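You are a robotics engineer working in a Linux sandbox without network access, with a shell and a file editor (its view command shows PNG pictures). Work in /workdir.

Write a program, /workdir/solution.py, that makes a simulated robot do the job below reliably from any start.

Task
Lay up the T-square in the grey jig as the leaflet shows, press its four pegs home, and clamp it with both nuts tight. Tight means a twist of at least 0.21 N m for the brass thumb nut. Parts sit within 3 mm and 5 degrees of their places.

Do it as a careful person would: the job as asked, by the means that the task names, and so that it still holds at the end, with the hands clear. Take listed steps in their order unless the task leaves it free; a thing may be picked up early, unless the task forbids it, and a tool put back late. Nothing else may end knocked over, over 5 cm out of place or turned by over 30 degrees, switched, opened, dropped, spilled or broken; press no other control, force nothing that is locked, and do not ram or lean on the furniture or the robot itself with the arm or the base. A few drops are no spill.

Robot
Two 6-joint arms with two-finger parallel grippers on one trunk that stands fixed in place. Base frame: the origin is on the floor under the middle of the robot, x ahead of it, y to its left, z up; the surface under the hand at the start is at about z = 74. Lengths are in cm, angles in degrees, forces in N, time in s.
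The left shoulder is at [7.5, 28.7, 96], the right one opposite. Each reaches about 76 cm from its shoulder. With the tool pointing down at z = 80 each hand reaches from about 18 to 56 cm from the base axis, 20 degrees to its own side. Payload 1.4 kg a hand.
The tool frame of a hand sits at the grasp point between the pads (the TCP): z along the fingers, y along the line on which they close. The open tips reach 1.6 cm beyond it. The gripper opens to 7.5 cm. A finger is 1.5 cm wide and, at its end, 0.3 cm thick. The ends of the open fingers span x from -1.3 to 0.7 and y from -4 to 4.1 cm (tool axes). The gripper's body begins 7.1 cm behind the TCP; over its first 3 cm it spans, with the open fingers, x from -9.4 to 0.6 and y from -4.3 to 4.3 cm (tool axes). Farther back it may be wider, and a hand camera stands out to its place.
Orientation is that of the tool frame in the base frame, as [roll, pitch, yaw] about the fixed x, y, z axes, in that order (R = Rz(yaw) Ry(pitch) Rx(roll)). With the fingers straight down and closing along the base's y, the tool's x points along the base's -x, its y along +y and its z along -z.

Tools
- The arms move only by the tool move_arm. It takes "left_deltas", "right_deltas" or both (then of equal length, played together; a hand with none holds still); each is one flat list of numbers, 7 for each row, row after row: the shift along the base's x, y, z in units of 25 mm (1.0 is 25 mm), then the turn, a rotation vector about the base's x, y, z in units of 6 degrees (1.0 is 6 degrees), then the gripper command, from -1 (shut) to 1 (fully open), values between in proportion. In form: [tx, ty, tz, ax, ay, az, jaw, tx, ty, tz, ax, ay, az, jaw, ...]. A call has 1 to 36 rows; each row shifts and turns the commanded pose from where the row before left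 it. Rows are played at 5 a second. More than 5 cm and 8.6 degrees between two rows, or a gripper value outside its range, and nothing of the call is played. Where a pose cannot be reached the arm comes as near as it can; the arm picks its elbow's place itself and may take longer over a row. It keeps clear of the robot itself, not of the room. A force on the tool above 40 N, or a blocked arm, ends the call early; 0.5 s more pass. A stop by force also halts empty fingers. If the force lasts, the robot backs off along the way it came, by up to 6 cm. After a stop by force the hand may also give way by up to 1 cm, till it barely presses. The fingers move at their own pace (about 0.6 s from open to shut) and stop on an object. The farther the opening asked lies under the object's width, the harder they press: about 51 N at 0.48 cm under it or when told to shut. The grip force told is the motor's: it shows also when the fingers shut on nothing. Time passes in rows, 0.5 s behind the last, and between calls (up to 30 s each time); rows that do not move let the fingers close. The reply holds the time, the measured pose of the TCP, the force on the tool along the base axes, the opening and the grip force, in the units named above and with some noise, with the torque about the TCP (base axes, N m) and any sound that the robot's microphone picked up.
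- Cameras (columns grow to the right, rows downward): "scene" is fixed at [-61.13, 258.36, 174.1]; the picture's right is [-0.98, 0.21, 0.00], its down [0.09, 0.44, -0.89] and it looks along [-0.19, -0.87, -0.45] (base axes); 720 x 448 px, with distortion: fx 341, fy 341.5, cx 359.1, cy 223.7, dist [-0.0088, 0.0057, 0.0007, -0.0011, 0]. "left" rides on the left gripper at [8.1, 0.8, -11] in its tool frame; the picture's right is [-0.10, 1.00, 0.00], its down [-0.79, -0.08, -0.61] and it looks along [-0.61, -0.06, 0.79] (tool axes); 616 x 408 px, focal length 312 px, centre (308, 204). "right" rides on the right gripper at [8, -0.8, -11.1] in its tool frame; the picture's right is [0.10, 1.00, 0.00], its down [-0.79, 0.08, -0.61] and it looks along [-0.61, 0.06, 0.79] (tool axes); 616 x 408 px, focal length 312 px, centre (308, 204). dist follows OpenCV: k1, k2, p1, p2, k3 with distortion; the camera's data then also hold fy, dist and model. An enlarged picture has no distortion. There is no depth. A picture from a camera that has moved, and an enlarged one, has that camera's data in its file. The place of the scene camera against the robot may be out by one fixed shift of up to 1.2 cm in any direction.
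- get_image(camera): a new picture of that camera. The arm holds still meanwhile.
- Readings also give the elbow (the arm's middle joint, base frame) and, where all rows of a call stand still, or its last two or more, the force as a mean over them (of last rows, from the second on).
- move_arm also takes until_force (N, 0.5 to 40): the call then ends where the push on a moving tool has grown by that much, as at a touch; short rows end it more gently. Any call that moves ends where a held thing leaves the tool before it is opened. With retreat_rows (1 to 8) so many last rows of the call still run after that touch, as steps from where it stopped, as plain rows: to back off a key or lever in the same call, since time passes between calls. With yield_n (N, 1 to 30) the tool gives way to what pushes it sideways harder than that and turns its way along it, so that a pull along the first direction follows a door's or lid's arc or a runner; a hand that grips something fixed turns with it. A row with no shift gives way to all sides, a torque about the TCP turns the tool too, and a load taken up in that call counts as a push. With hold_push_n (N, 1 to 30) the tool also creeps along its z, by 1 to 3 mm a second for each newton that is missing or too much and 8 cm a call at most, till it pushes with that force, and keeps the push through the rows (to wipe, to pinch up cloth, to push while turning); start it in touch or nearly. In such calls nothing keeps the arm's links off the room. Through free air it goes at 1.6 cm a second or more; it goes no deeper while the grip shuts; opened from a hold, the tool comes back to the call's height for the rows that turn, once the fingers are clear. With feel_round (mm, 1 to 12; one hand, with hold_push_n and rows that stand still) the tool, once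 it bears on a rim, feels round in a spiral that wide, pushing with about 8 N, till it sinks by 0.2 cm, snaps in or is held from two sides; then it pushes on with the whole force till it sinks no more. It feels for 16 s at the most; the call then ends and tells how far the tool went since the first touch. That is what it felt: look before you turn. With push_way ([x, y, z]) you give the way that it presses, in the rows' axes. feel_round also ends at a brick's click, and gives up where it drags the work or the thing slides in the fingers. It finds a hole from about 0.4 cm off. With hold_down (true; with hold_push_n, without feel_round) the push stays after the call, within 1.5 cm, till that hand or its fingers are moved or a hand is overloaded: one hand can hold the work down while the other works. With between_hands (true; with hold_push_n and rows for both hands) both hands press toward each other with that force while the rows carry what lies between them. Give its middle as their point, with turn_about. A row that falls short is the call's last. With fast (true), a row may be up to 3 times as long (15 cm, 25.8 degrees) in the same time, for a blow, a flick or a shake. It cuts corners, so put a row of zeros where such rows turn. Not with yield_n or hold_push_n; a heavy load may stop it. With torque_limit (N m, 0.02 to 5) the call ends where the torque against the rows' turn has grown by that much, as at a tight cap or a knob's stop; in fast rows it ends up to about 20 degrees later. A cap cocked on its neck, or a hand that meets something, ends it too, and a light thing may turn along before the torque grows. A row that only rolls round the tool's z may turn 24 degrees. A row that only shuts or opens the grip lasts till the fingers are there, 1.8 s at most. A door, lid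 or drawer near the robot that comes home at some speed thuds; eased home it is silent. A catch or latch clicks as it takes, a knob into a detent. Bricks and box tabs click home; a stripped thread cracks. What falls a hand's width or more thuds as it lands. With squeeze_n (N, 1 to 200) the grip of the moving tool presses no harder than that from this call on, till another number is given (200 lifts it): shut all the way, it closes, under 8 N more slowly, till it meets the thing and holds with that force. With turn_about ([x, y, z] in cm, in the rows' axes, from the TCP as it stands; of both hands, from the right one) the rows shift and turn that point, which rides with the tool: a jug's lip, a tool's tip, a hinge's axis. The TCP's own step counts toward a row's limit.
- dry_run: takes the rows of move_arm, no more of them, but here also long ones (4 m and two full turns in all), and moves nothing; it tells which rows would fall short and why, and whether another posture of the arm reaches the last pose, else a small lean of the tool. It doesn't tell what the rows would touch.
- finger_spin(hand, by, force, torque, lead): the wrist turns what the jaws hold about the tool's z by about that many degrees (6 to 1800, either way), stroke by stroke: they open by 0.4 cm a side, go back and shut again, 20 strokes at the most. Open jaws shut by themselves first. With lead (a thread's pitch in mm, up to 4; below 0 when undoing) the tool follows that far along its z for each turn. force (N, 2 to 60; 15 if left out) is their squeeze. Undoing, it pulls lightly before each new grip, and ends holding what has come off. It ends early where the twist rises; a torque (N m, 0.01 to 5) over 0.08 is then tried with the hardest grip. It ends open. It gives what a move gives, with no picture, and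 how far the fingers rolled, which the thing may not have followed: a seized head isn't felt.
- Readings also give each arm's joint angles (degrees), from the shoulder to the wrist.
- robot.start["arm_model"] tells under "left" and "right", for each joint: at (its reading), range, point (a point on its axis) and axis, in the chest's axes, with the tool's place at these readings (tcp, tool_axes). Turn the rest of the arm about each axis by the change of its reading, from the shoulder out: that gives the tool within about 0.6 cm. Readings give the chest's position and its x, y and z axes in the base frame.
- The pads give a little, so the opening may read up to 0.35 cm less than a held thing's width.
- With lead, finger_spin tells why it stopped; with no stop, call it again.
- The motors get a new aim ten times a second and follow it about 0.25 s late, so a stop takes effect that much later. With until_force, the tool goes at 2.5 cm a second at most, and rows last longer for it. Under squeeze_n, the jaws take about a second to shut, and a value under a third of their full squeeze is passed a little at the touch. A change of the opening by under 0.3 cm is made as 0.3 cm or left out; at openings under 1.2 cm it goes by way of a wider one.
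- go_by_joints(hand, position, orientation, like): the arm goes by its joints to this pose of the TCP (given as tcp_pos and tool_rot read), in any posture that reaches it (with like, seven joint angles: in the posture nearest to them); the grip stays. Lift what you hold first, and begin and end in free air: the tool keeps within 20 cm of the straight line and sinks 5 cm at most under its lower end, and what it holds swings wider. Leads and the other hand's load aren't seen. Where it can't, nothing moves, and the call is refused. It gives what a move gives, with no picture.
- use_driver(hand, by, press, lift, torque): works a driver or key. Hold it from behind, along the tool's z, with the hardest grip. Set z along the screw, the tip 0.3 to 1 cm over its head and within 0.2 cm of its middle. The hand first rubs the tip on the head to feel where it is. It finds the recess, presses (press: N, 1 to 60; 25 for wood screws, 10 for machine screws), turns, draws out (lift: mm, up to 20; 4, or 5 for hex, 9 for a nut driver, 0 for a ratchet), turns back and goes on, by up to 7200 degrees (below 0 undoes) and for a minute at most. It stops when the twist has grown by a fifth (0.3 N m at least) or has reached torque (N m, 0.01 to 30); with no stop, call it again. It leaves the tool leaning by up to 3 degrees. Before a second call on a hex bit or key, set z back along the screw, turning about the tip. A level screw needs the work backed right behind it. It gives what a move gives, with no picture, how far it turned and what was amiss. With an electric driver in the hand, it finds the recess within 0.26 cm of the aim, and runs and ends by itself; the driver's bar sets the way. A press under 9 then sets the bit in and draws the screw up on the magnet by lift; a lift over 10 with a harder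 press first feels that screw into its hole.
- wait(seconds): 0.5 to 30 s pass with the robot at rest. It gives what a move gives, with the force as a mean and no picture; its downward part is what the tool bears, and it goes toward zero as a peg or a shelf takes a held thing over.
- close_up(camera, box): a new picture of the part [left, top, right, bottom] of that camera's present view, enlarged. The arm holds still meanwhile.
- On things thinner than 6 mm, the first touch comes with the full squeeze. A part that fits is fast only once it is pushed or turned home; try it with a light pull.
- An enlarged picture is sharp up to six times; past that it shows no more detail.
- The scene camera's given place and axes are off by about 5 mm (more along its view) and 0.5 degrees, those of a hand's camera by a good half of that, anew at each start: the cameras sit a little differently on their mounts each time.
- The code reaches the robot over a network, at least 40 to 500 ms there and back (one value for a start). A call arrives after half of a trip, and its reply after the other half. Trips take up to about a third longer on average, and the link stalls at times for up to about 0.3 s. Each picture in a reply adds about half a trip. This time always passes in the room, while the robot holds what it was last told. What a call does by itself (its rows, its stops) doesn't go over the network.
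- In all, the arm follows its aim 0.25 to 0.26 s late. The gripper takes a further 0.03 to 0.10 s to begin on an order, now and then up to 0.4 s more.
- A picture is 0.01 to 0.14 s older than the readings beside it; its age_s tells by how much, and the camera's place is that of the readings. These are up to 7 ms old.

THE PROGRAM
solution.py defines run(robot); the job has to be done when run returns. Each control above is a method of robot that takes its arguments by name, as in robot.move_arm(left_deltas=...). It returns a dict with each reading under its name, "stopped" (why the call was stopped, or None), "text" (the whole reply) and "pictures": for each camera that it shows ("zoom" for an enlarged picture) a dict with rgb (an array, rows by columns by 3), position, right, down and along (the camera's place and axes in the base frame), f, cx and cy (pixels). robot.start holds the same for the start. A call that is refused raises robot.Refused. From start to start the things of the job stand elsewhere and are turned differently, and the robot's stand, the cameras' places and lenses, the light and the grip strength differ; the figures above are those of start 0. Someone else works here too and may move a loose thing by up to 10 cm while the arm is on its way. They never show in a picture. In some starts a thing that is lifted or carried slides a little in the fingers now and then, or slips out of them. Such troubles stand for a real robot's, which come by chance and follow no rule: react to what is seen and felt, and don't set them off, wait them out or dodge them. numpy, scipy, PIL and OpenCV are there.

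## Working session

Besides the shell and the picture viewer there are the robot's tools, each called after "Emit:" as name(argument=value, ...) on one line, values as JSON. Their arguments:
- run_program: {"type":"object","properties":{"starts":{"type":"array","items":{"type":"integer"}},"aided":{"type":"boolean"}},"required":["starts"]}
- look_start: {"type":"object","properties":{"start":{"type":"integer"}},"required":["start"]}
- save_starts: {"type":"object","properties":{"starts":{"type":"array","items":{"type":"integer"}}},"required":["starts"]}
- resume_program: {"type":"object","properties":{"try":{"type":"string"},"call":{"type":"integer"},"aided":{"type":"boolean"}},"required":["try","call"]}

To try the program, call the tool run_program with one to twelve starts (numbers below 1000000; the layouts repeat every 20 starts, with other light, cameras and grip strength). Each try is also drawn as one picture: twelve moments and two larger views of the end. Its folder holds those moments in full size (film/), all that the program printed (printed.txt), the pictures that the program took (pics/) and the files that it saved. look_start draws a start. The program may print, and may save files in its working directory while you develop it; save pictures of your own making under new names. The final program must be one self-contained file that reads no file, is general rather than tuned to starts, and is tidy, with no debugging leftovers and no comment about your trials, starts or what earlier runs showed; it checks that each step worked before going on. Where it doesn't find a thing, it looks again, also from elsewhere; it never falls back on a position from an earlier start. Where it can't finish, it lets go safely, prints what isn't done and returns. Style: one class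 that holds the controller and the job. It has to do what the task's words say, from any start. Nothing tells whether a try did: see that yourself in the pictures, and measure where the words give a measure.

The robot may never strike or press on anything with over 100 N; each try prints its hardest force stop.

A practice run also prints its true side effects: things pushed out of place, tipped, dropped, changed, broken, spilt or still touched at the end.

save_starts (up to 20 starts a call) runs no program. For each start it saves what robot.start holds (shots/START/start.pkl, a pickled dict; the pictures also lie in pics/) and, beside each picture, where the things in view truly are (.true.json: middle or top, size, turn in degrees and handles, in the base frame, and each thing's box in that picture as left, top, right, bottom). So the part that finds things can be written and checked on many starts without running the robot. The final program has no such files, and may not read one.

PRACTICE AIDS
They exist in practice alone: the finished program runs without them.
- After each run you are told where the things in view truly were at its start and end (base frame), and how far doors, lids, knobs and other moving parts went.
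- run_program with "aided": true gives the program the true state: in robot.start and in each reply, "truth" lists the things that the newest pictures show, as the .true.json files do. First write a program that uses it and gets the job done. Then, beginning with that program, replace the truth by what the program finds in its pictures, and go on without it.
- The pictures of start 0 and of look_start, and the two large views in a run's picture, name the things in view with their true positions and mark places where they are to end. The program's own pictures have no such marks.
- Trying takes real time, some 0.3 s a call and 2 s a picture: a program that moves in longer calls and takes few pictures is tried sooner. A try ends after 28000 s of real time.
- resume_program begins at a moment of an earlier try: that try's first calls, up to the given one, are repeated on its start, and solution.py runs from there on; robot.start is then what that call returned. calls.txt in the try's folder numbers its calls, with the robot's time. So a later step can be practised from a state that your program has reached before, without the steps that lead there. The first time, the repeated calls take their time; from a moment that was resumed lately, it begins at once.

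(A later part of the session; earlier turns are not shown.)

```bash
cd /workdir; cat src/e_*.py src/f_*.py
```

```text
class TSquareJob:
    """The controller for the two soft arms, and the job that they do."""

    def __init__(self, robot):
        self.robot, self.reply, self.heard = robot, robot.start, ""
        self.hands = [Record(side=side, arm=make_arm(robot.start["arm_model"][side], robot.start["chest position"]),
                             jaw=1.0, held=None, grip=None, offsets=np.zeros(6), base=np.eye(4), mount=None, aside=sign)
                      for side, sign in (("left", 1), ("right", -1))]
        self.read(robot.start)
        for hand in self.hands:
            hand.aim, hand.sent = hand.angles.copy(), hand.reading
        self.jig = Record(kind="jig", shape=jig_shape(), pose=None, home=None, lost=False)
        self.floor = TABLE + BOARD
        self.parts, self.fixtures, self.retries = [], [], 0

    # ------------------------------------------------------------ the controller

    def read(self, reply):
        """Takes over the readings; the finely read tool pose sharpens the joint angles."""
        self.reply = reply
        self.heard += str(reply.get("heard", ""))
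        for hand in self.hands:
            axes = Rotation.from_euler("xyz", reply[hand.side + "_tool_rot"], degrees=True).as_matrix()
            hand.reading = pose(reply[hand.side + "_tcp_pos"], axes)
            angles = np.array(reply[hand.side + "_joint angles"])[hand.arm.joints]
            tool, rates = forward(hand.arm, angles)
            weight = np.array([80, 80, 80, 1400, 1400, 1400])
            rates = np.vstack([rates * weight[:, None], 1600 * np.eye(6)])
            error = np.r_[gap(hand.reading, tool) * weight, np.zeros(6)]
            hand.angles = angles + np.degrees(np.linalg.lstsq(rates, error, rcond=None)[0])
            hand.width = reply[hand.side + "_grip_width"]
            hand.force, hand.torque = np.array(reply[hand.side + "_wrist_force"]), np.array(reply[hand.side + "_torque"])
            if hand.held:
                hand.held.pose = self.tool(hand) @ hand.grip

    def other(self, hand):
        return self.hands[hand is self.hands[0]]

    def tool(self, hand, angles=None):
        """Where the tool truly is at these motor angles."""
        return hand.base @ forward(hand.arm, (hand.angles if angles is None else angles) + hand.offsets)[0]

    def solve(self, hand, goal, near=None):
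        angles, room = inverse(hand.arm, inv(hand.base) @ goal, None if near is None else near + hand.offsets)
        angles = angles - hand.offsets
        return angles, min(room, (angles - hand.arm.limits[:, 0]).min(), (hand.arm.limits[:, 1] - angles).min())

    def play(self, *plans, hold=1, **options):
        """Sends each hand, given as (hand, aims), through its aims for the joints, one for each row.

        Returns whether a torque limit among the options ended the move.
        """
        sheets, pace = {}, 3 if options.get("fast") else 1
        for hand, aims in plans:
            rows = []
            for aim in aims:
                hand.aim = np.clip(aim, *(hand.arm.limits.T + [[0.5], [-0.5]]))
                for goal in between(hand.sent, forward(hand.arm, hand.aim)[0], 4.8 * pace, 8.4 * pace):
                    way, hand.sent = gap(goal, hand.sent), goal
                    rows.append([*way[:3] / 2.5, *np.degrees(way[3:]) / 6, hand.jaw])
            sheets[hand.side] = rows, [0] * 6 + [hand.jaw]
        count = max(len(rows) for rows, _ in sheets.values()) + hold
        for first in range(0, count, 36):
            self.read(self.robot.move_arm(**options, **{
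                side + "_deltas": np.ravel((rows + [still] * count)[:count][first:first + 36]).tolist()
                for side, (rows, still) in sheets.items()}))
            reason = self.reply["stopped"] or any("reach" in key for key in self.reply) and "a row fell short"
            if reason:
                for hand, _ in plans:
                    hand.aim, hand.sent = hand.angles, hand.reading
                    self.anchor(hand, hand.angles)
                if "torque_limit" in options and "torque" in reason:
                    return True
                raise RuntimeError(f"a move ended early: {reason}")
        return False

    def anchor(self, hand, aim):
        """Ties the robot's commanded pose, which creeps over many calls, to an aim where the hand stands."""
        aim = np.clip(aim, *(hand.arm.limits.T + [[0.5], [-0.5]]))
        goal = forward(hand.arm, aim)[0]
        with contextlib.suppress(self.robot.Refused):
            self.read(self.robot.go_by_joints(
                hand=hand.side, position=goal[:3, 3].tolist(), like=list(self.reply[hand.side + "_joint angles"]),
                orientation=Rotation.from_matrix(goal[:3, :3]).as_euler("xyz", degrees=True).tolist()))
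            hand.aim, hand.sent = aim, goal

    def lead(self, hand, path, force=None):
        """Aims that draw the joints along a path against their friction, and that push with force."""
        steps = np.clip(np.diff([hand.angles, *path], axis=0) / 0.08, -1, 1)
        aims = path + steps * [friction(hand.arm, angles) for angles in path]
        if force is not None:
            aims += [self.effort(hand, angles, force) for angles in path]
        return list(aims)

    def effort(self, hand, angles, force, torque=(0, 0, 0)):
        """How far the aims must lie ahead of the joints for the tool to give a force and a torque."""
        return forward(hand.arm, angles + hand.offsets)[1].T @ np.r_[force / 100, torque] / STIFFNESS

    def trace(self, hand, goals, step=2.0, start=None):
        """The joint angles along straight ways through these tool poses."""
        path = [hand.angles if start is None else start]
        for goal in goals:
            for point in between(self.tool(hand, path[-1]), goal, step):
                angles, room = self.solve(hand, point, path[-1])
                if room < -6:
                    raise RuntimeError(f"the {hand.side} hand cannot get to {point[:3, 3].round(1)}")
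                path.append(angles)
        return np.array(path[1:])

    def travel(self, hand, *goals, step=2.0, force=None):
        """Moves along straight ways, to within a few millimetres."""
        self.play((hand, self.lead(hand, self.trace(hand, goals, step), force)), hold=2)

    def relax(self, *hands):
        self.play(*[(hand, [hand.angles]) for hand in hands], hold=0)

    def settle(self, hand, want, rates, within):
        """Brings the joints to the wanted angles as finely as friction allows.

        rates turns the joints' errors into lengths that matter. A joint stops unevenly but then
        stays put, so each try backs off and runs up only those joints that promise the best result.
        """
        rising = forward(hand.arm, want)[1][2]
        run_up = np.r_[1, -np.sign(rising[1:3]), -1, 1, 1]
        lag = np.outer((-1, 1), friction(hand.arm, want))
        for attempt in range(10):
            error = rates @ (want - hand.angles)
            if norm(error) < within * (1 + 0.08 * attempt):
                return
            if attempt and norm(error) > 2:
                raise RuntimeError(f"the {hand.side} arm does not follow")
            choices = []
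            for used in grid(*[(0, 1)] * 6)[1:]:
                some = rates * used
                step = np.linalg.solve(some.T @ some + 1e-4 * np.eye(6), some.T @ error)
                choices.append((norm(error - some @ step) ** 2 + 0.25 * norm(some * SCATTER) ** 2, used, step))
            _, used, step = min(choices, key=lambda choice: choice[0])
            way = np.where(np.abs(step) > 1.0, np.sign(step), run_up)
            ahead, behind = np.where(way > 0, lag[::-1], lag)
            target, rest = hand.angles + step, hand.angles + step + lag.mean(0)
            back = np.where(used & (np.abs(step) <= 1.0), target - way * RUN_UP + behind, rest - step)
            forth = np.where(used, target + ahead, rest)
            still = np.where(used, 0, hand.aim - rest) * (np.abs(hand.aim - rest) < 0.3 * BAND)
            self.play((hand, [aim + still for aim in (back, back, forth, forth, forth, rest)]), hold=0)
            lag[(way > 0).astype(int), np.arange(6)] += used * 0.4 * np.clip(target - hand.angles, -0.6, 0.6)

    def leverage(self, hand, angles, points, weights=(1, 1, 1), turns=3.0):
        """How far points that ride on the tool go, and how far it turns, per degree of each joint."""
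        rates = forward(hand.arm, angles + hand.offsets)[1] * np.pi / 180
        arms = np.asarray(points) - self.tool(hand, angles)[:3, 3]
        moves = [(rates[:3] + np.cross(rates[3:].T, arm).T) * np.c_[list(weights)] / len(arms) ** 0.5 for arm in arms]
        return np.vstack(moves + [turns * rates[3:]])

    def set_jaw(self, width, *hands, squeeze=200):
        for hand in hands:
            hand.jaw = float(np.clip(width / 3.75 - 1, -1, 1))
        self.play(*[(hand, []) for hand in hands], hold=2, squeeze_n=squeeze)

    # ------------------------------------------------------------ looking

    def gripper(self, hand):
        return Record(shape=gripper_shape(round(hand.width, 2)), pose=self.tool(hand), blur=0.2)

    def look(self, hand, *details):
        """A shot from the hand's camera, with an enlarged view of each set of points in details."""
        picture = self.robot.get_image(camera=hand.side)["pictures"][hand.side]
        shot = Record(camera=self.tool(hand) @ hand.mount, views=[make_view(picture)], hand=hand,
                      angles=hand.angles.copy(), gripper=self.gripper(hand))
        for points in details:
            self.enlarge(shot, points)
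        return shot

    def enlarge(self, shot, points):
        whole = shot.views[0]
        frame = np.array(whole.image.shape[1::-1])
        where = np.clip(pixels(whole, apply(inv(shot.camera), points)), 0, frame)
        size = frame * np.clip(((np.ptp(where, axis=0) + 16) / frame).max(), 1 / 5, 1 / 1.6)
        corner = np.clip((where.min(0) + where.max(0) - size) / 2, 0, frame - size)
        box = np.r_[corner, corner + size].round().astype(int).tolist()
        shot.views.append(make_view(self.robot.close_up(camera=shot.hand.side, box=box)["pictures"]["zoom"]))

    def find_mount(self, hand):
        """Measures how the camera sits on the hand, from the fingers in its picture."""
        picture = self.robot.start["pictures"][hand.side]
        hand.mount = inv(hand.reading) @ camera_of(picture)
        shot = Record(camera=self.tool(hand) @ hand.mount, views=[make_view(picture)], hand=hand)
        fingers = Record(shape=finger_edges(hand.width), pose=self.tool(hand))
        tips = [apply(fingers.pose, grid((-3, 1), a * hand.width / 2 + span(0.8, 0.8), (-1.5, 1.8))) for a in (1, -1)]
        for points in tips:
            self.enlarge(shot, points)
        whole = Record(camera=shot.camera, views=shot.views[:1])
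        field = edge_field(whole.views[0], np.zeros(whole.views[0].image.shape[:2], bool), 1.5)
        shifts = grid(span(0.8, 0.05), span(0.8, 0.05), [0]) @ shot.camera[:3, :3].T
        move = shift(*shifts[scan(whole, whole.views[0], field, *outline(fingers, shot.camera[:3, 3]), shifts).argmax()])
        for looks, reaches in ((whole, (4, 3, 3, 2, 2, 1.5)), (shot, (2, 1.5, 1.5, 1, 1))):
            move, met, _ = align([looks], [fingers], [], shot.camera, (0.25, 0.25, 0.25, 0.35, 0.35, 0.35), reaches, move)
        if met > 0.4:
            hand.mount = inv(fingers.pose) @ inv(move) @ shot.camera

    def spot_jig(self, shot, enough=0.55):
        """The jig's pose as this shot alone shows it and its covariance, or None."""
        fits = []
        for rough in jig_by_colour(shot, [shot.gripper], self.floor):
            move, met, spread = align([shot], [Record(shape=self.jig.shape, pose=rough)], [shot.gripper], rough,
                                      (1, 1, 1, 4, 4, 4), (5, 4, 4, 3, 3, 2, 2, 1.5, 1.5, 1, 1))
            if met > enough and np.trace(spread[:3, :3]) < 0.15 ** 2 and lean_of(move @ rough) < 14:
                fits.append((met, move @ rough, spread))
        return max(fits, key=lambda fit: fit[0])[1:] if fits else None

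    def calibrate(self, sightings):
        """Finds the joints' offsets that make all sightings of the jig agree, and the jig's pose."""
        mounts = [hand.mount for hand in self.hands]
        seen = [(shot, inv(shot.camera) @ found, inv(np.linalg.cholesky(spread + np.diag([0.1] * 3 + [0.003] * 3) ** 2)))
                for shot, found, spread in sightings]
        expected = np.tile([2, 2, 2, 3, 3, 4] + [0.3, 0.3, 0.5] + [0.006] * 3, 2)

        def misfit(values):
            self.jig.pose = flat(values[0], values[1], self.floor, values[2])
            for hand, mount, own in zip(self.hands, mounts, values[3:].reshape(2, -1)):
                hand.offsets, hand.base, hand.mount = own[:6], shift(*own[6:9]), twist(np.r_[0, 0, 0, own[9:]]) @ mount
            errors = [weight @ untwist(inv(self.jig.pose) @ self.tool(shot.hand, shot.angles) @ shot.hand.mount @ jig)
                      for shot, jig, weight in seen]
            return np.concatenate(errors + [values[3:] / expected])

        first = sightings[0][1]
        start = np.r_[first[:2, 3], yaw_of(first), np.zeros(24)]
        return misfit(least_squares(misfit, start, x_scale=np.r_[1, 1, 1, expected], loss="soft_l1", f_scale=2).x)

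    def survey(self):
        """Looks the work place over with both hands, finds the jig and calibrates the arms on it."""
        shots, sightings, elsewhere = [], [], shift(*np.array([-1, 2.5, 1]) * (0, 1, -1, 2)[self.retries % 4])
        for hand in self.hands:
            hand.jaw = -1.0
            for x, y, z, heading, tilt in SURVEY:
                self.travel(hand, elsewhere @ pointing((x, y * hand.aside - 6, z), heading * hand.aside, tilt), step=3)
                shots.append(self.look(hand))
                found = self.spot_jig(shots[-1])
                if found:
                    sightings.append((shots[-1], *found))
            self.travel(hand, pointing((36, 30 * hand.aside, 96), 0, 5), step=3)
        if any(sum(shot.hand is hand for shot, _, _ in sightings) < 2 for hand in self.hands):
            raise RuntimeError("the jig was not found")
        self.calibrate(sightings)
        for shot in shots:
            shot.gripper.pose = self.tool(shot.hand, shot.angles)
            shot.camera = shot.gripper.pose @ shot.hand.mount
        return shots

    def find_things(self):
        """Finds the jig and then the loose parts, the big ones first."""
        self.parts, self.fixtures = [], []
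        shots, area = self.survey(), ((36, 82), (-54, 46))
        self.jig.home = self.jig.pose
        for kinds in (["bar"], ["dark cheek", "red cheek"], ["stem"], ["filler"] * 2, ["nut"] * 2, ["peg"] * 4):
            parts = [make_part(kind) for kind in kinds]
            if kinds[0] == "peg":
                found = search_pegs(shots, self.scene(), self.floor, area, len(parts))
            else:
                found = search(shots, self.scene(), parts[0], shift(z=self.floor + BATTEN * (kinds[0] != "nut")), area, len(parts))
            if found[-1][0] < {"peg": 0.9, "stem": 0.5}.get(kinds[0], 0.6):
                raise RuntimeError(f"a {kinds[0]} was not found")
            if "red cheek" in kinds:
                found.sort(key=lambda one: redness(shots, apply(one[1], grid(span(6, 1), (-1, 1), [0.8]))))
            for part, (_, where) in zip(parts, found):
                part.pose = where
                if part.kind == "peg":
                    self.fixtures.append(Record(kind="socket", shape=socket_shape(), pose=where))
            self.parts += parts
```

```bash
cd /workdir; cat src/g_*.py
```

```text
    # ------------------------------------------------------------ following things

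    def scene(self):
        return [self.jig] * (self.jig.pose is not None) + self.parts + self.fixtures

    def put_jig(self, where):
        self.jig.pose = where
        for part in self.parts:
            if part.seat is not None:
                part.pose = where @ part.seat

    def track(self, shots, things, pivot, spread, shifts):
        """The share of their edges that is met, and the move that takes things to where the shots show them.

        The first shot is searched through these shifts, which are given in the pivot's frame.
        """
        shot, view, grippers = shots[0], shots[0].views[0], [self.gripper(hand) for hand in self.hands]
        others = self.scene() + grippers
        points, along = map(np.vstack, zip(*[outline(thing, shot.camera[:3, 3], others) for thing in things]))
        seen = in_frame(view, pixels(view, apply(inv(shot.camera), points)))
        if seen.sum() < 10:
            return 0, np.eye(4)
        shifts = shifts @ pivot[:3, :3].T
        field = edge_field(view, cover(shot, view, [shot.gripper]), 1.5)
        merit = scan(shot, view, field, *thin(points[seen], along[seen], 250), shifts)
        merit = merit * (1 - 0.15 * (norm(shifts, axis=1) / (norm(shifts, axis=1).max() + 1e-9)) ** 2)
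        lands = pixels(view, apply(inv(shot.camera), thin(points[seen], along[seen], 9)[0] + shifts[:, None]))
        coarse = [Record(camera=one.camera, views=one.views[:1]) for one in shots]
        best = 0, np.eye(4)
        for rank in range(5):
            peak = merit.argmax() if rank else norm(shifts, axis=1).argmin()
            merit[norm(lands - lands[peak], axis=2).max(1) < (4 if rank else 2)] = -1
            for rounds in ((3, 2.5, 2, 2), (7, 6, 5, 4, 4, 3, 3, 2, 2))[:1 + (rank in (1, 2))]:
                move = align(coarse, things, others, pivot, spread, rounds, shift(*shifts[peak]))[0]
                move, met, _ = align(shots, things, others, pivot, spread, (2, 1.5, 1.5, 1, 1), move)
                if met > best[0] + 0.01:
                    best = met, move
            if rank and best[0] > 0.86:
                break
        return best

    def fit_jig(self, shot):
        """As track, for the jig with what lies in it."""
        things = [self.jig] + [part for part in self.parts if part.seat is not None]
        return self.track([shot], things, self.jig.pose @ shift(0, HEAD / 2, BED), (0.7, 0.7, 0.4, 0.6, 0.6, 2),
                          grid(span(1.2, 0.1), span(1.2, 0.1), [0]))

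    def jig_move(self, shot):
        """The move that takes the jig to where the shot shows it."""
        met, move = self.fit_jig(shot)
        self.jig.lost = met < 0.5
        if self.jig.lost:
            raise RuntimeError("the jig is not where it was")
        return move

    def see_jig(self, shot):
        self.put_jig(self.jig_move(shot) @ self.jig.pose)

    def side_view(self, hand, part):
        """A shot of a part from the watching hand, its camera corrected by the jig in the picture."""
        shot = self.look(hand, box_of(part, 2.5))
        shot.camera = inv(self.jig_move(shot)) @ shot.camera
        return shot

    def see_loose(self, shot, part, reach, rise=0.25):
        """Finds a part within reach of where it is expected, and by about rise above or below."""
        spread = 0.7, 0.7, rise, 2 * rise, 2 * rise, 3
        met, move = self.track([shot], [part], part.pose, spread,
                               grid(span(reach, 0.1), span(reach, 0.1), span(2 * rise, 0.125)))
        part.lost = met < (0.38 if part.kind == "fallen peg" else SEEN)
        if part.lost:
            raise RuntimeError(f"the {part.kind} is not where it was")
        part.pose = move @ part.pose

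    def see_height(self, shot, part):
        """How far a peg or a nut in the jig stands above its seat."""
        met, move = self.track([shot], [part], part.pose, (0.03, 0.03, 1, 0.3, 0.3, 8), grid([0], [0], span(1.3, 0.03)))
        if met < 0.5:
            raise RuntimeError(f"the {part.kind} is not at its place")
        return (move @ part.pose - part.pose)[2, 3]

    def see_held(self, hand, *shots):
        """Measures how the held part sits in the fingers, where it may have slid or tipped."""
        part, pivot, fits = hand.held, self.tool(hand) @ shift(0.4, 0, 1.2), []
        for reach, tip in [(0.7, 0)] + [(1.4, tip) for tip in (3, -3, 6, -6, 12, -12, 20, -20)]:
            part.pose = pivot @ turn(Y, tip) @ inv(pivot) @ self.tool(hand) @ hand.grip
            met, move = self.track(shots, [part], pivot, (0.3, 0.06, 0.3, 0.5, 2, 0.5),
                                   grid(span(reach, 0.07), [0], span(reach, 0.07)))
            fits.append((met - 0.006 * abs(tip), met, move @ part.pose))
            if met > (0.76 if part.size[0] > 10 else 0.6):
                break
        _, met, where = max(fits, key=lambda fit: fit[0])
        part.lost = met < SEEN
        hand.grip = hand.grip if part.lost else inv(self.tool(hand)) @ where
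        part.pose = self.tool(hand) @ hand.grip
        if part.lost:
            raise RuntimeError(f"the {part.kind} is not as it was in the fingers")

    def check_load(self, hand):
        self.see_held(hand, self.look(hand, apply(self.tool(hand), grid((-3, 3), (-3, 3), (0, 3)))))

    def see_work(self, hand, marks, watcher=None):
        """Measures the jig and the held part against each other, most finely round the part's marks."""
        shot = self.look(hand, *[apply(hand.held.pose, mark + AROUND) for mark in marks])
        self.see_jig(shot)
        self.see_held(hand, *[self.side_view(watcher, hand.held)] if watcher else [], shot)

    # ------------------------------------------------------------ moving things

    def clearance(self, tool, width, things, load=()):
        """How far a hand with this opening, and its load, keep from things and from the board."""
        movers = [Record(shape=gripper_shape(round(width, 1), True), pose=tool), *load]
        lowest = min(apply(mover.pose, corners)[:, 2].min() for mover in movers for corners, _ in mover.shape.solids)
        return min([lowest - self.floor + 0.6] + [apart(mover, thing) for mover in movers for thing in things])

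    def raised(self, hand, angles, height):
        """These joint angles with the tool lifted by about so much, by the shoulder alone."""
        return angles + np.eye(6)[SHOULDER] * np.degrees(height / forward(hand.arm, angles)[1][2, SHOULDER])

    def rise(self, hand, height, step=1.0):
        """Lifts the tool straight up or, near the limits of the joints, by the shoulder alone."""
        goal = shift(z=height) @ self.tool(hand)
        if self.solve(hand, goal, hand.angles)[1] > 8:
            return self.travel(hand, goal, step=step)
        path = np.linspace(hand.angles, self.raised(hand, hand.angles, height), int(height / step) + 2)
        self.play((hand, self.lead(hand, path[1:])), hold=2)

    def route(self, hand, goal):
        """Goes up, across and down to a tool pose, as low as the things on the way allow."""
        last, room = self.solve(hand, goal)
        if room < -6:
            raise RuntimeError(f"the {hand.side} hand cannot get to {goal[:3, 3].round(1)}")
        here, things = self.tool(hand), [thing for thing in self.scene() if thing is not hand.held]
        things += [self.gripper(other) for other in self.hands if other is not hand]
        width = max(hand.width, 3.75 * (hand.jaw + 1))
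        for height in min(here[2, 3], goal[2, 3]) + np.arange(0, 20, 1.0):
            corners = [self.raised(hand, angles, max(height - end[2, 3], 0)) for angles, end in ((hand.angles, here), (last, goal))]
            count = max(norm((goal - here)[:3, 3]) / 2.5, np.abs(corners[1] - corners[0]).max() / 6)
            across = np.linspace(*corners, int(count) + 2)
            tools = (self.tool(hand, angles) for angles in across)
            if all(self.clearance(tool, width, things, [placed(hand.held, tool @ hand.grip)] if hand.held else []) > 1.3
                   for tool in tools):
                break
        up, down = (np.linspace(a, b, int(np.ceil(np.abs(b - a).max() / 2)) + 1)[1:]
                    for a, b in ((hand.angles, corners[0]), (corners[1], last)))
        aims = self.lead(hand, np.vstack([up, across[1:], down]))
        for corner in (len(aims) - len(down), len(up)):
            aims[corner:corner] = aims[corner - 1:corner]
        self.play((hand, aims), hold=2)
        self.anchor(hand, hand.aim)

    def stand(self, hand, where):
        if norm((where - self.tool(hand))[:3, 3]) > 3:
            self.route(hand, where)

    def park(self, hand):
        self.stand(hand, pointing((36, 30 * hand.aside, 94), 0, 5))

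    def watch(self, hand, place):
        """Puts a hand where its camera sees a place in the jig from its own side, out of the other's way."""
        hand.jaw = 1.0
        self.stand(hand, pointing(apply(self.jig.pose, place), -65 * hand.aside, 36) @ shift(5, 0, -24))

    def slide_jig(self, goal):
        """Slides the jig over the board, holding it by the fences at its head and at its tail."""
        holds = tipped((-7.9, HEAD, 2.5), 0, 5), tipped((0, TAIL - 0.6, 2.5), 90, 14)
        for hand, hold in zip(self.hands, holds):
            hand.jaw = 1.0
            self.route(hand, shift(z=4) @ self.jig.pose @ hold)
            self.see_jig(self.look(hand))
            self.travel(hand, self.jig.pose @ hold, step=1)
        self.set_jaw(0, *self.hands)
        if any(abs(hand.width - 5.4) > 0.5 for hand in self.hands):
            raise RuntimeError("the jig's fences are not in the fingers")
        move = levelled(goal) @ inv(levelled(self.jig.pose))
        move[2, 3] = 0
        ends = [move @ self.tool(hand) for hand in self.hands]
        for pull in (3, 4, 5, 6):
            misses = [(end - self.tool(hand))[:3, 3] * (1, 1, 0) for hand, end in zip(self.hands, ends)]
            if norm(misses, axis=1).max() < 0.5:
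                break
            plans = [(hand, self.lead(hand, self.trace(hand, [end], norm(miss) / 12 + 0.01), pull * miss / max(norm(miss), 0.5)))
                     for hand, end, miss in zip(self.hands, ends, misses)]
            self.play(*plans, hold=2)
        self.relax(*self.hands)
        self.set_jaw(7.5, *self.hands)
        self.put_jig(move @ self.jig.pose)
        for hand in self.hands[::-1]:
            self.rise(hand, 6, 2)
        self.see_jig(self.look(self.hands[0]))
        if norm(gap(goal, self.jig.pose)[:2]) > 1.2:
            raise RuntimeError("the jig did not slide all the way")

    def ease(self, hand, part, where, grip, opening):
        """How comfortable a grip is with the part at this pose: one at best, below zero if unfit."""
        tool = where @ grip
        if roll_of(hand.arm, tool) > 112:
            return -9
        angles, room = self.solve(hand, tool)
        room = min(room / 15, (angles[ELBOW] - ELBOW_STRAIGHT) / 36, 1)
        if room < 0:
            return room
        return room * min(self.clearance(tool, opening, [thing for thing in self.scene() if thing.shape is not part.shape]) / 0.5, 1)

    def best_turn(self, hand, part, where, grip, gape):
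        """The ease of a grip, and the part's pose, for the best of the turns at which it looks the same."""
        turns = [where @ turn(Z, yaw) for yaw in np.arange(0, 360, part.period)]
        eases = [(self.ease(hand, part, one, grip, width_of(part, grip) + gape), one) for one in turns]
        return max(eases, key=lambda one: one[0] - 0.002 * roll_of(hand.arm, one[1] @ grip))

    def choose_grip(self, part, seat):
        """The merit, hand, grip and turned pose of the part that serve best where it lies and at its seat."""
        low, spots = GRIPS[part.kind]
        on_plate = abs((part.pose - self.jig.pose)[2, 3] - PLATE) < 0.5
        choices, lift = [], shift(z=0.4 * on_plate)     # the finger tips may touch the plate
        for hand in self.hands:
            for heading, spot, tilt in grid((0, 90)[:1 + (part.kind == "fallen peg")], spots, np.arange(2, 42, 4)):
                grip = turn(Z, heading) @ tipped((spot, 0, low), 0, tilt)
                lying, where = self.best_turn(hand, part, lift @ part.pose, grip, 1.8)
                seated = self.best_turn(hand, part, self.jig.pose @ seat, grip, 0.8)[0] if lying > 0 else lying
                merit = 0.85 * min(lying, seated) + 0.15 * max(lying, seated) - 0.002 * tilt - 0.02 * spots.index(spot)
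                choices.append((merit, hand, grip, inv(lift) @ where))
        chance = np.random.default_rng(self.retries)    # a retry gets a slightly different grip and view
        return max(choices, key=lambda choice: choice[0] * (1 + 0.03 * min(self.retries, 3) * chance.random()))

    def steepest(self, hand, place, heading, offset=shift(-0.66, 0, -1.6), room=10):
        """The steepest tool pose, by offset from a place, that leaves the joints so many degrees of room."""
        tools = [pointing(place, heading, tilt) @ offset for tilt in range(10, 56)]
        return next((tool for tool in tools if self.solve(hand, tool)[1] > room), tools[-1])

    def views(self, hand, place, *details):
        """Shots of a place from above, from one side after another."""
        self.park(self.other(hand))
        for aside in (0, -35, 35):
            self.route(hand, self.steepest(hand, place, bearing(hand.arm, place) + aside, shift(5, 0, -18)))
            yield self.look(hand, *details)

    def second_looks(self, hand, place, *details):
        """A shot from where the hand is, and then others from above."""
        yield self.look(hand, *details)
        yield from self.views(hand, place, *details)

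    def nearest_hand(self, place):
        return min(self.hands, key=lambda hand: norm(hand.arm.points[0] - place))

    def see_lying(self, shot, part, roughs):
        """The merit and pose of the best fit of a part near these rough poses, flat or propped up at a side or an end."""
        view, tip, fits = shot.views[0], np.degrees(np.arctan(BATTEN / part.size[0])), [(0, roughs[0])]
        field = edge_field(view, cover(shot, view, [shot.gripper]), 1.0)
        for roll, pitch in [(0, 0), (0, tip), (0, -tip), (0, 2 * tip), (0, -2 * tip), (25, 0), (-25, 0)]:
            for rough in roughs:
                part.pose = rough @ turn(X, roll) @ turn(Y, pitch)
                met, move = self.track([shot], [part], part.pose, (1, 1, 0.4, 0.6 + abs(roll) / 5, 0.6 + min(abs(pitch), 5), 3),
                                       grid(span(1.2, 0.15), span(1.2, 0.15), [0]))
                part.pose = move @ part.pose
                if met > SEEN and abs((part.pose - rough)[2, 3]) < 1.5 and lean_of(part.pose) < 34:
                    merit = agreement(shot, field, part, self.scene() + [shot.gripper])
                    fits.append((merit - 0.003 * lean_of(part.pose), part.pose))
            if max(merit for merit, _ in fits) > 0.62:
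                break
        return max(fits, key=lambda fit: fit[0])

    def seek(self, part):
        """Looks for a part round the place where it should be, until one look is sure or two agree."""
        others, expected, shots, guesses = [thing for thing in self.scene() if thing is not part], part.pose, [], []
        area = np.outer((1, 1), (-1, 1)) * (12 + part.size[0] / 2)
        for shot in self.views(self.nearest_hand(expected[:3, 3]), expected[:3, 3]):
            shots.append(shot)
            planes = [flat(*expected[:2, 3], self.floor + level) for level in LEVELS[:2 if len(shots) == 1 else None]]
            planes += [expected] * bool(1 < lean_of(expected) < 20 and expected[2, 3] < self.floor + STACK)
            finds = sorted((search(shots, others, part, plane, area, 1)[0] for plane in planes), key=lambda one: -one[0])
            merit, where = self.see_lying(shot, part, [where for merit, where in finds[:3] if merit > finds[0][0] - 0.15])
            confirmed = any(norm((where - guess)[:3, 3]) < 1.2 for guess in guesses)
            part.lost = merit < (0.4 if confirmed else 0.5 + 0.01 * lean_of(where))
            part.pose = expected if part.lost else where
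            if not part.lost:
                return
            guesses += [where] * int(merit > 0.33)
        raise RuntimeError(f"the {part.kind} was not found")

    def seek_peg(self, peg):
        """Looks for a peg round the place where it should be, on top of whatever is there."""
        middle = peg.pose[:3, 3]
        others = [part for part in self.parts if part is not peg]
        screens = [part for part in others if part.seat is None or part.kind == "peg"]
        places = grid(*(centre + span(12, 0.3) for centre in middle[:2]), [self.floor])
        for _ in range(25):
            places[:, 2] += 0.2 * np.any([hidden(thing, middle + 1e4 * Z, places + 0.1 * Z) for thing in [self.jig] + others], 0)
        shots = list(self.views(self.nearest_hand(middle), np.r_[middle[:2], self.floor]))
        merit, middle, yaw, lean = search_stray_peg(shots, screens, places)
        if merit < 0.75:
            raise RuntimeError("the peg was not found")
        if lean:
            recast(peg, "fallen peg", flat(*middle, yaw) @ turn(Y, lean - 90) @ shift(z=-0.4))
        else:
            recast(peg, "peg", shift(*middle - 1.45 * Z))

    def seek_jig(self):
        """Looks for the jig where it should be, and wherever its colours show."""
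        expected = self.jig.pose
        for shot in self.views(next((hand for hand in self.hands if hand.held), self.hands[0]), expected[:3, 3]):
            fits = []
            for rough in [expected] + [found[0] for found in [self.spot_jig(shot, 0.4)] if found]:
                self.put_jig(rough)
                met, move = self.fit_jig(shot)
                fits.append((met, move @ rough))
            met, where = max(fits, key=lambda fit: fit[0])
            self.jig.lost = met < 0.6
            self.put_jig(expected if self.jig.lost else where)
            if not self.jig.lost:
                return
        raise RuntimeError("the jig was not found")

    def press(self, hand, goal, force, step=0.35):
        """Goes slowly to a tool pose, and there builds up a push."""
        path = self.trace(hand, [goal], step)
        aims = self.lead(hand, path)
        self.play((hand, aims + [aims[-1] + self.effort(hand, path[-1], force * share) for share in np.linspace(0, 1, 5)]))

    def grasp(self, hand, part, goal):
        """Brings the open fingers from close by to a tool pose, and shuts them on a part."""
        want = self.solve(hand, goal, hand.angles)[0]
        self.settle(hand, want, self.leverage(hand, want, apply(goal, [(0, 0, 1.6)]), (0.6, 0.6, 1), 2), 0.08)
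        askew = untwist(inv(self.tool(hand)) @ goal)
        self.set_jaw(0, hand)
        part.lost = not -0.5 < hand.width - width_of(part, inv(part.pose) @ goal) < 0.3
        if part.lost:
            raise RuntimeError(f"the {part.kind} is not between the fingers")
        return askew

    def pick(self, hand, part, grip):
        """Takes a part up, with the tool at this pose in the part's frame."""
        hand.jaw = (width_of(part, grip) + 1.8) / 3.75 - 1
        self.route(hand, shift(z=3.5) @ part.pose @ grip)
        self.see_loose(self.look(hand, box_of(part, 1.5)), part, 1.8)
        self.travel(hand, shift(z=0.2) @ part.pose @ grip, step=0.8)
        self.see_loose(self.look(hand, apply(self.tool(hand), grid((-3, 3), (-3, 3), [1.6]))), part, 0.4)
        askew = self.grasp(hand, part, part.pose @ grip)
        hand.held, hand.grip, part.home = part, twist(askew * (1, 0, 1, 0, 1, 0)) @ inv(grip), part.pose
        self.rise(hand, 2.5, 0.6)

    def line_up(self, hand, entry, marks, within, watcher=None):
        """Hovers where the shoulder alone, going down, takes the held part to a pose in the jig.

        marks are the points of the part that have to meet their guides. Returns the shoulder's way.
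        """
        for attempt in range(6):
            want, room = self.solve(hand, self.jig.pose @ entry @ inv(hand.grip))
            if room < 1:
                break
            rates = self.leverage(hand, want, apply(self.jig.pose @ entry, marks))
            arc = rates[:, SHOULDER]
            way = arc @ rates @ (want - hand.angles) / (arc @ arc)
            rates = rates - 0.88 * np.outer(arc, arc @ rates) / (arc @ arc)
            want = self.raised(hand, want, 1.0)
            miss = norm(rates @ (want - hand.angles))
            if attempt > 1 and miss < (within + 0.015 * attempt if attempt < 5 else 0.2):
                return way
            if attempt == 0:
                self.route(hand, shift(z=0.9) @ self.tool(hand, want))
            else:
                self.settle(hand, want, rates, within)
            self.see_work(hand, marks, watcher)
        raise RuntimeError(f"the {hand.held.kind} does not come into line over its place")

    def dip(self, hand, way, depth):
        """Turns the shoulder alone by way, and on till the tool should be lower by depth."""
        goal = self.raised(hand, hand.angles + way * np.eye(6)[SHOULDER], -depth)
        self.play((hand, self.lead(hand, np.linspace(hand.angles, goal, 9)[1:])), hold=2)

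    def release(self, hand):
        self.relax(hand)
        hand.held = None
        self.set_jaw(hand.width + 0.9, hand)
        self.rise(hand, 3)

    def put_back(self, hand):
        """Lays the held part down where it was taken from; a peg, on the free spot of the jig."""
        part = hand.held
        above = shift(z=0.5) @ (self.jig.pose @ FREE_SPOT if part.kind.endswith("peg") else part.home)
        goal = shift(z=-0.5) @ self.best_turn(hand, part, above, inv(hand.grip), 0.8)[1] @ inv(hand.grip)
        self.route(hand, shift(z=2.5) @ goal)
        self.press(hand, goal, -2 * Z)
        self.release(hand)
        part.pose = goal @ hand.grip

    def shove(self, hand, start, way):
        """Sets the shut finger tips down at a tool pose and pushes them along a level way and back."""
        hand.jaw = -1.0
        self.route(hand, shift(z=3) @ start)
        self.travel(hand, start, step=0.8)
        self.travel(hand, shift(*way) @ start, step=0.3)
        self.travel(hand, shift(*-0.8 * unit(way)) @ self.tool(hand), step=0.4)
        self.rise(hand, 4)
```

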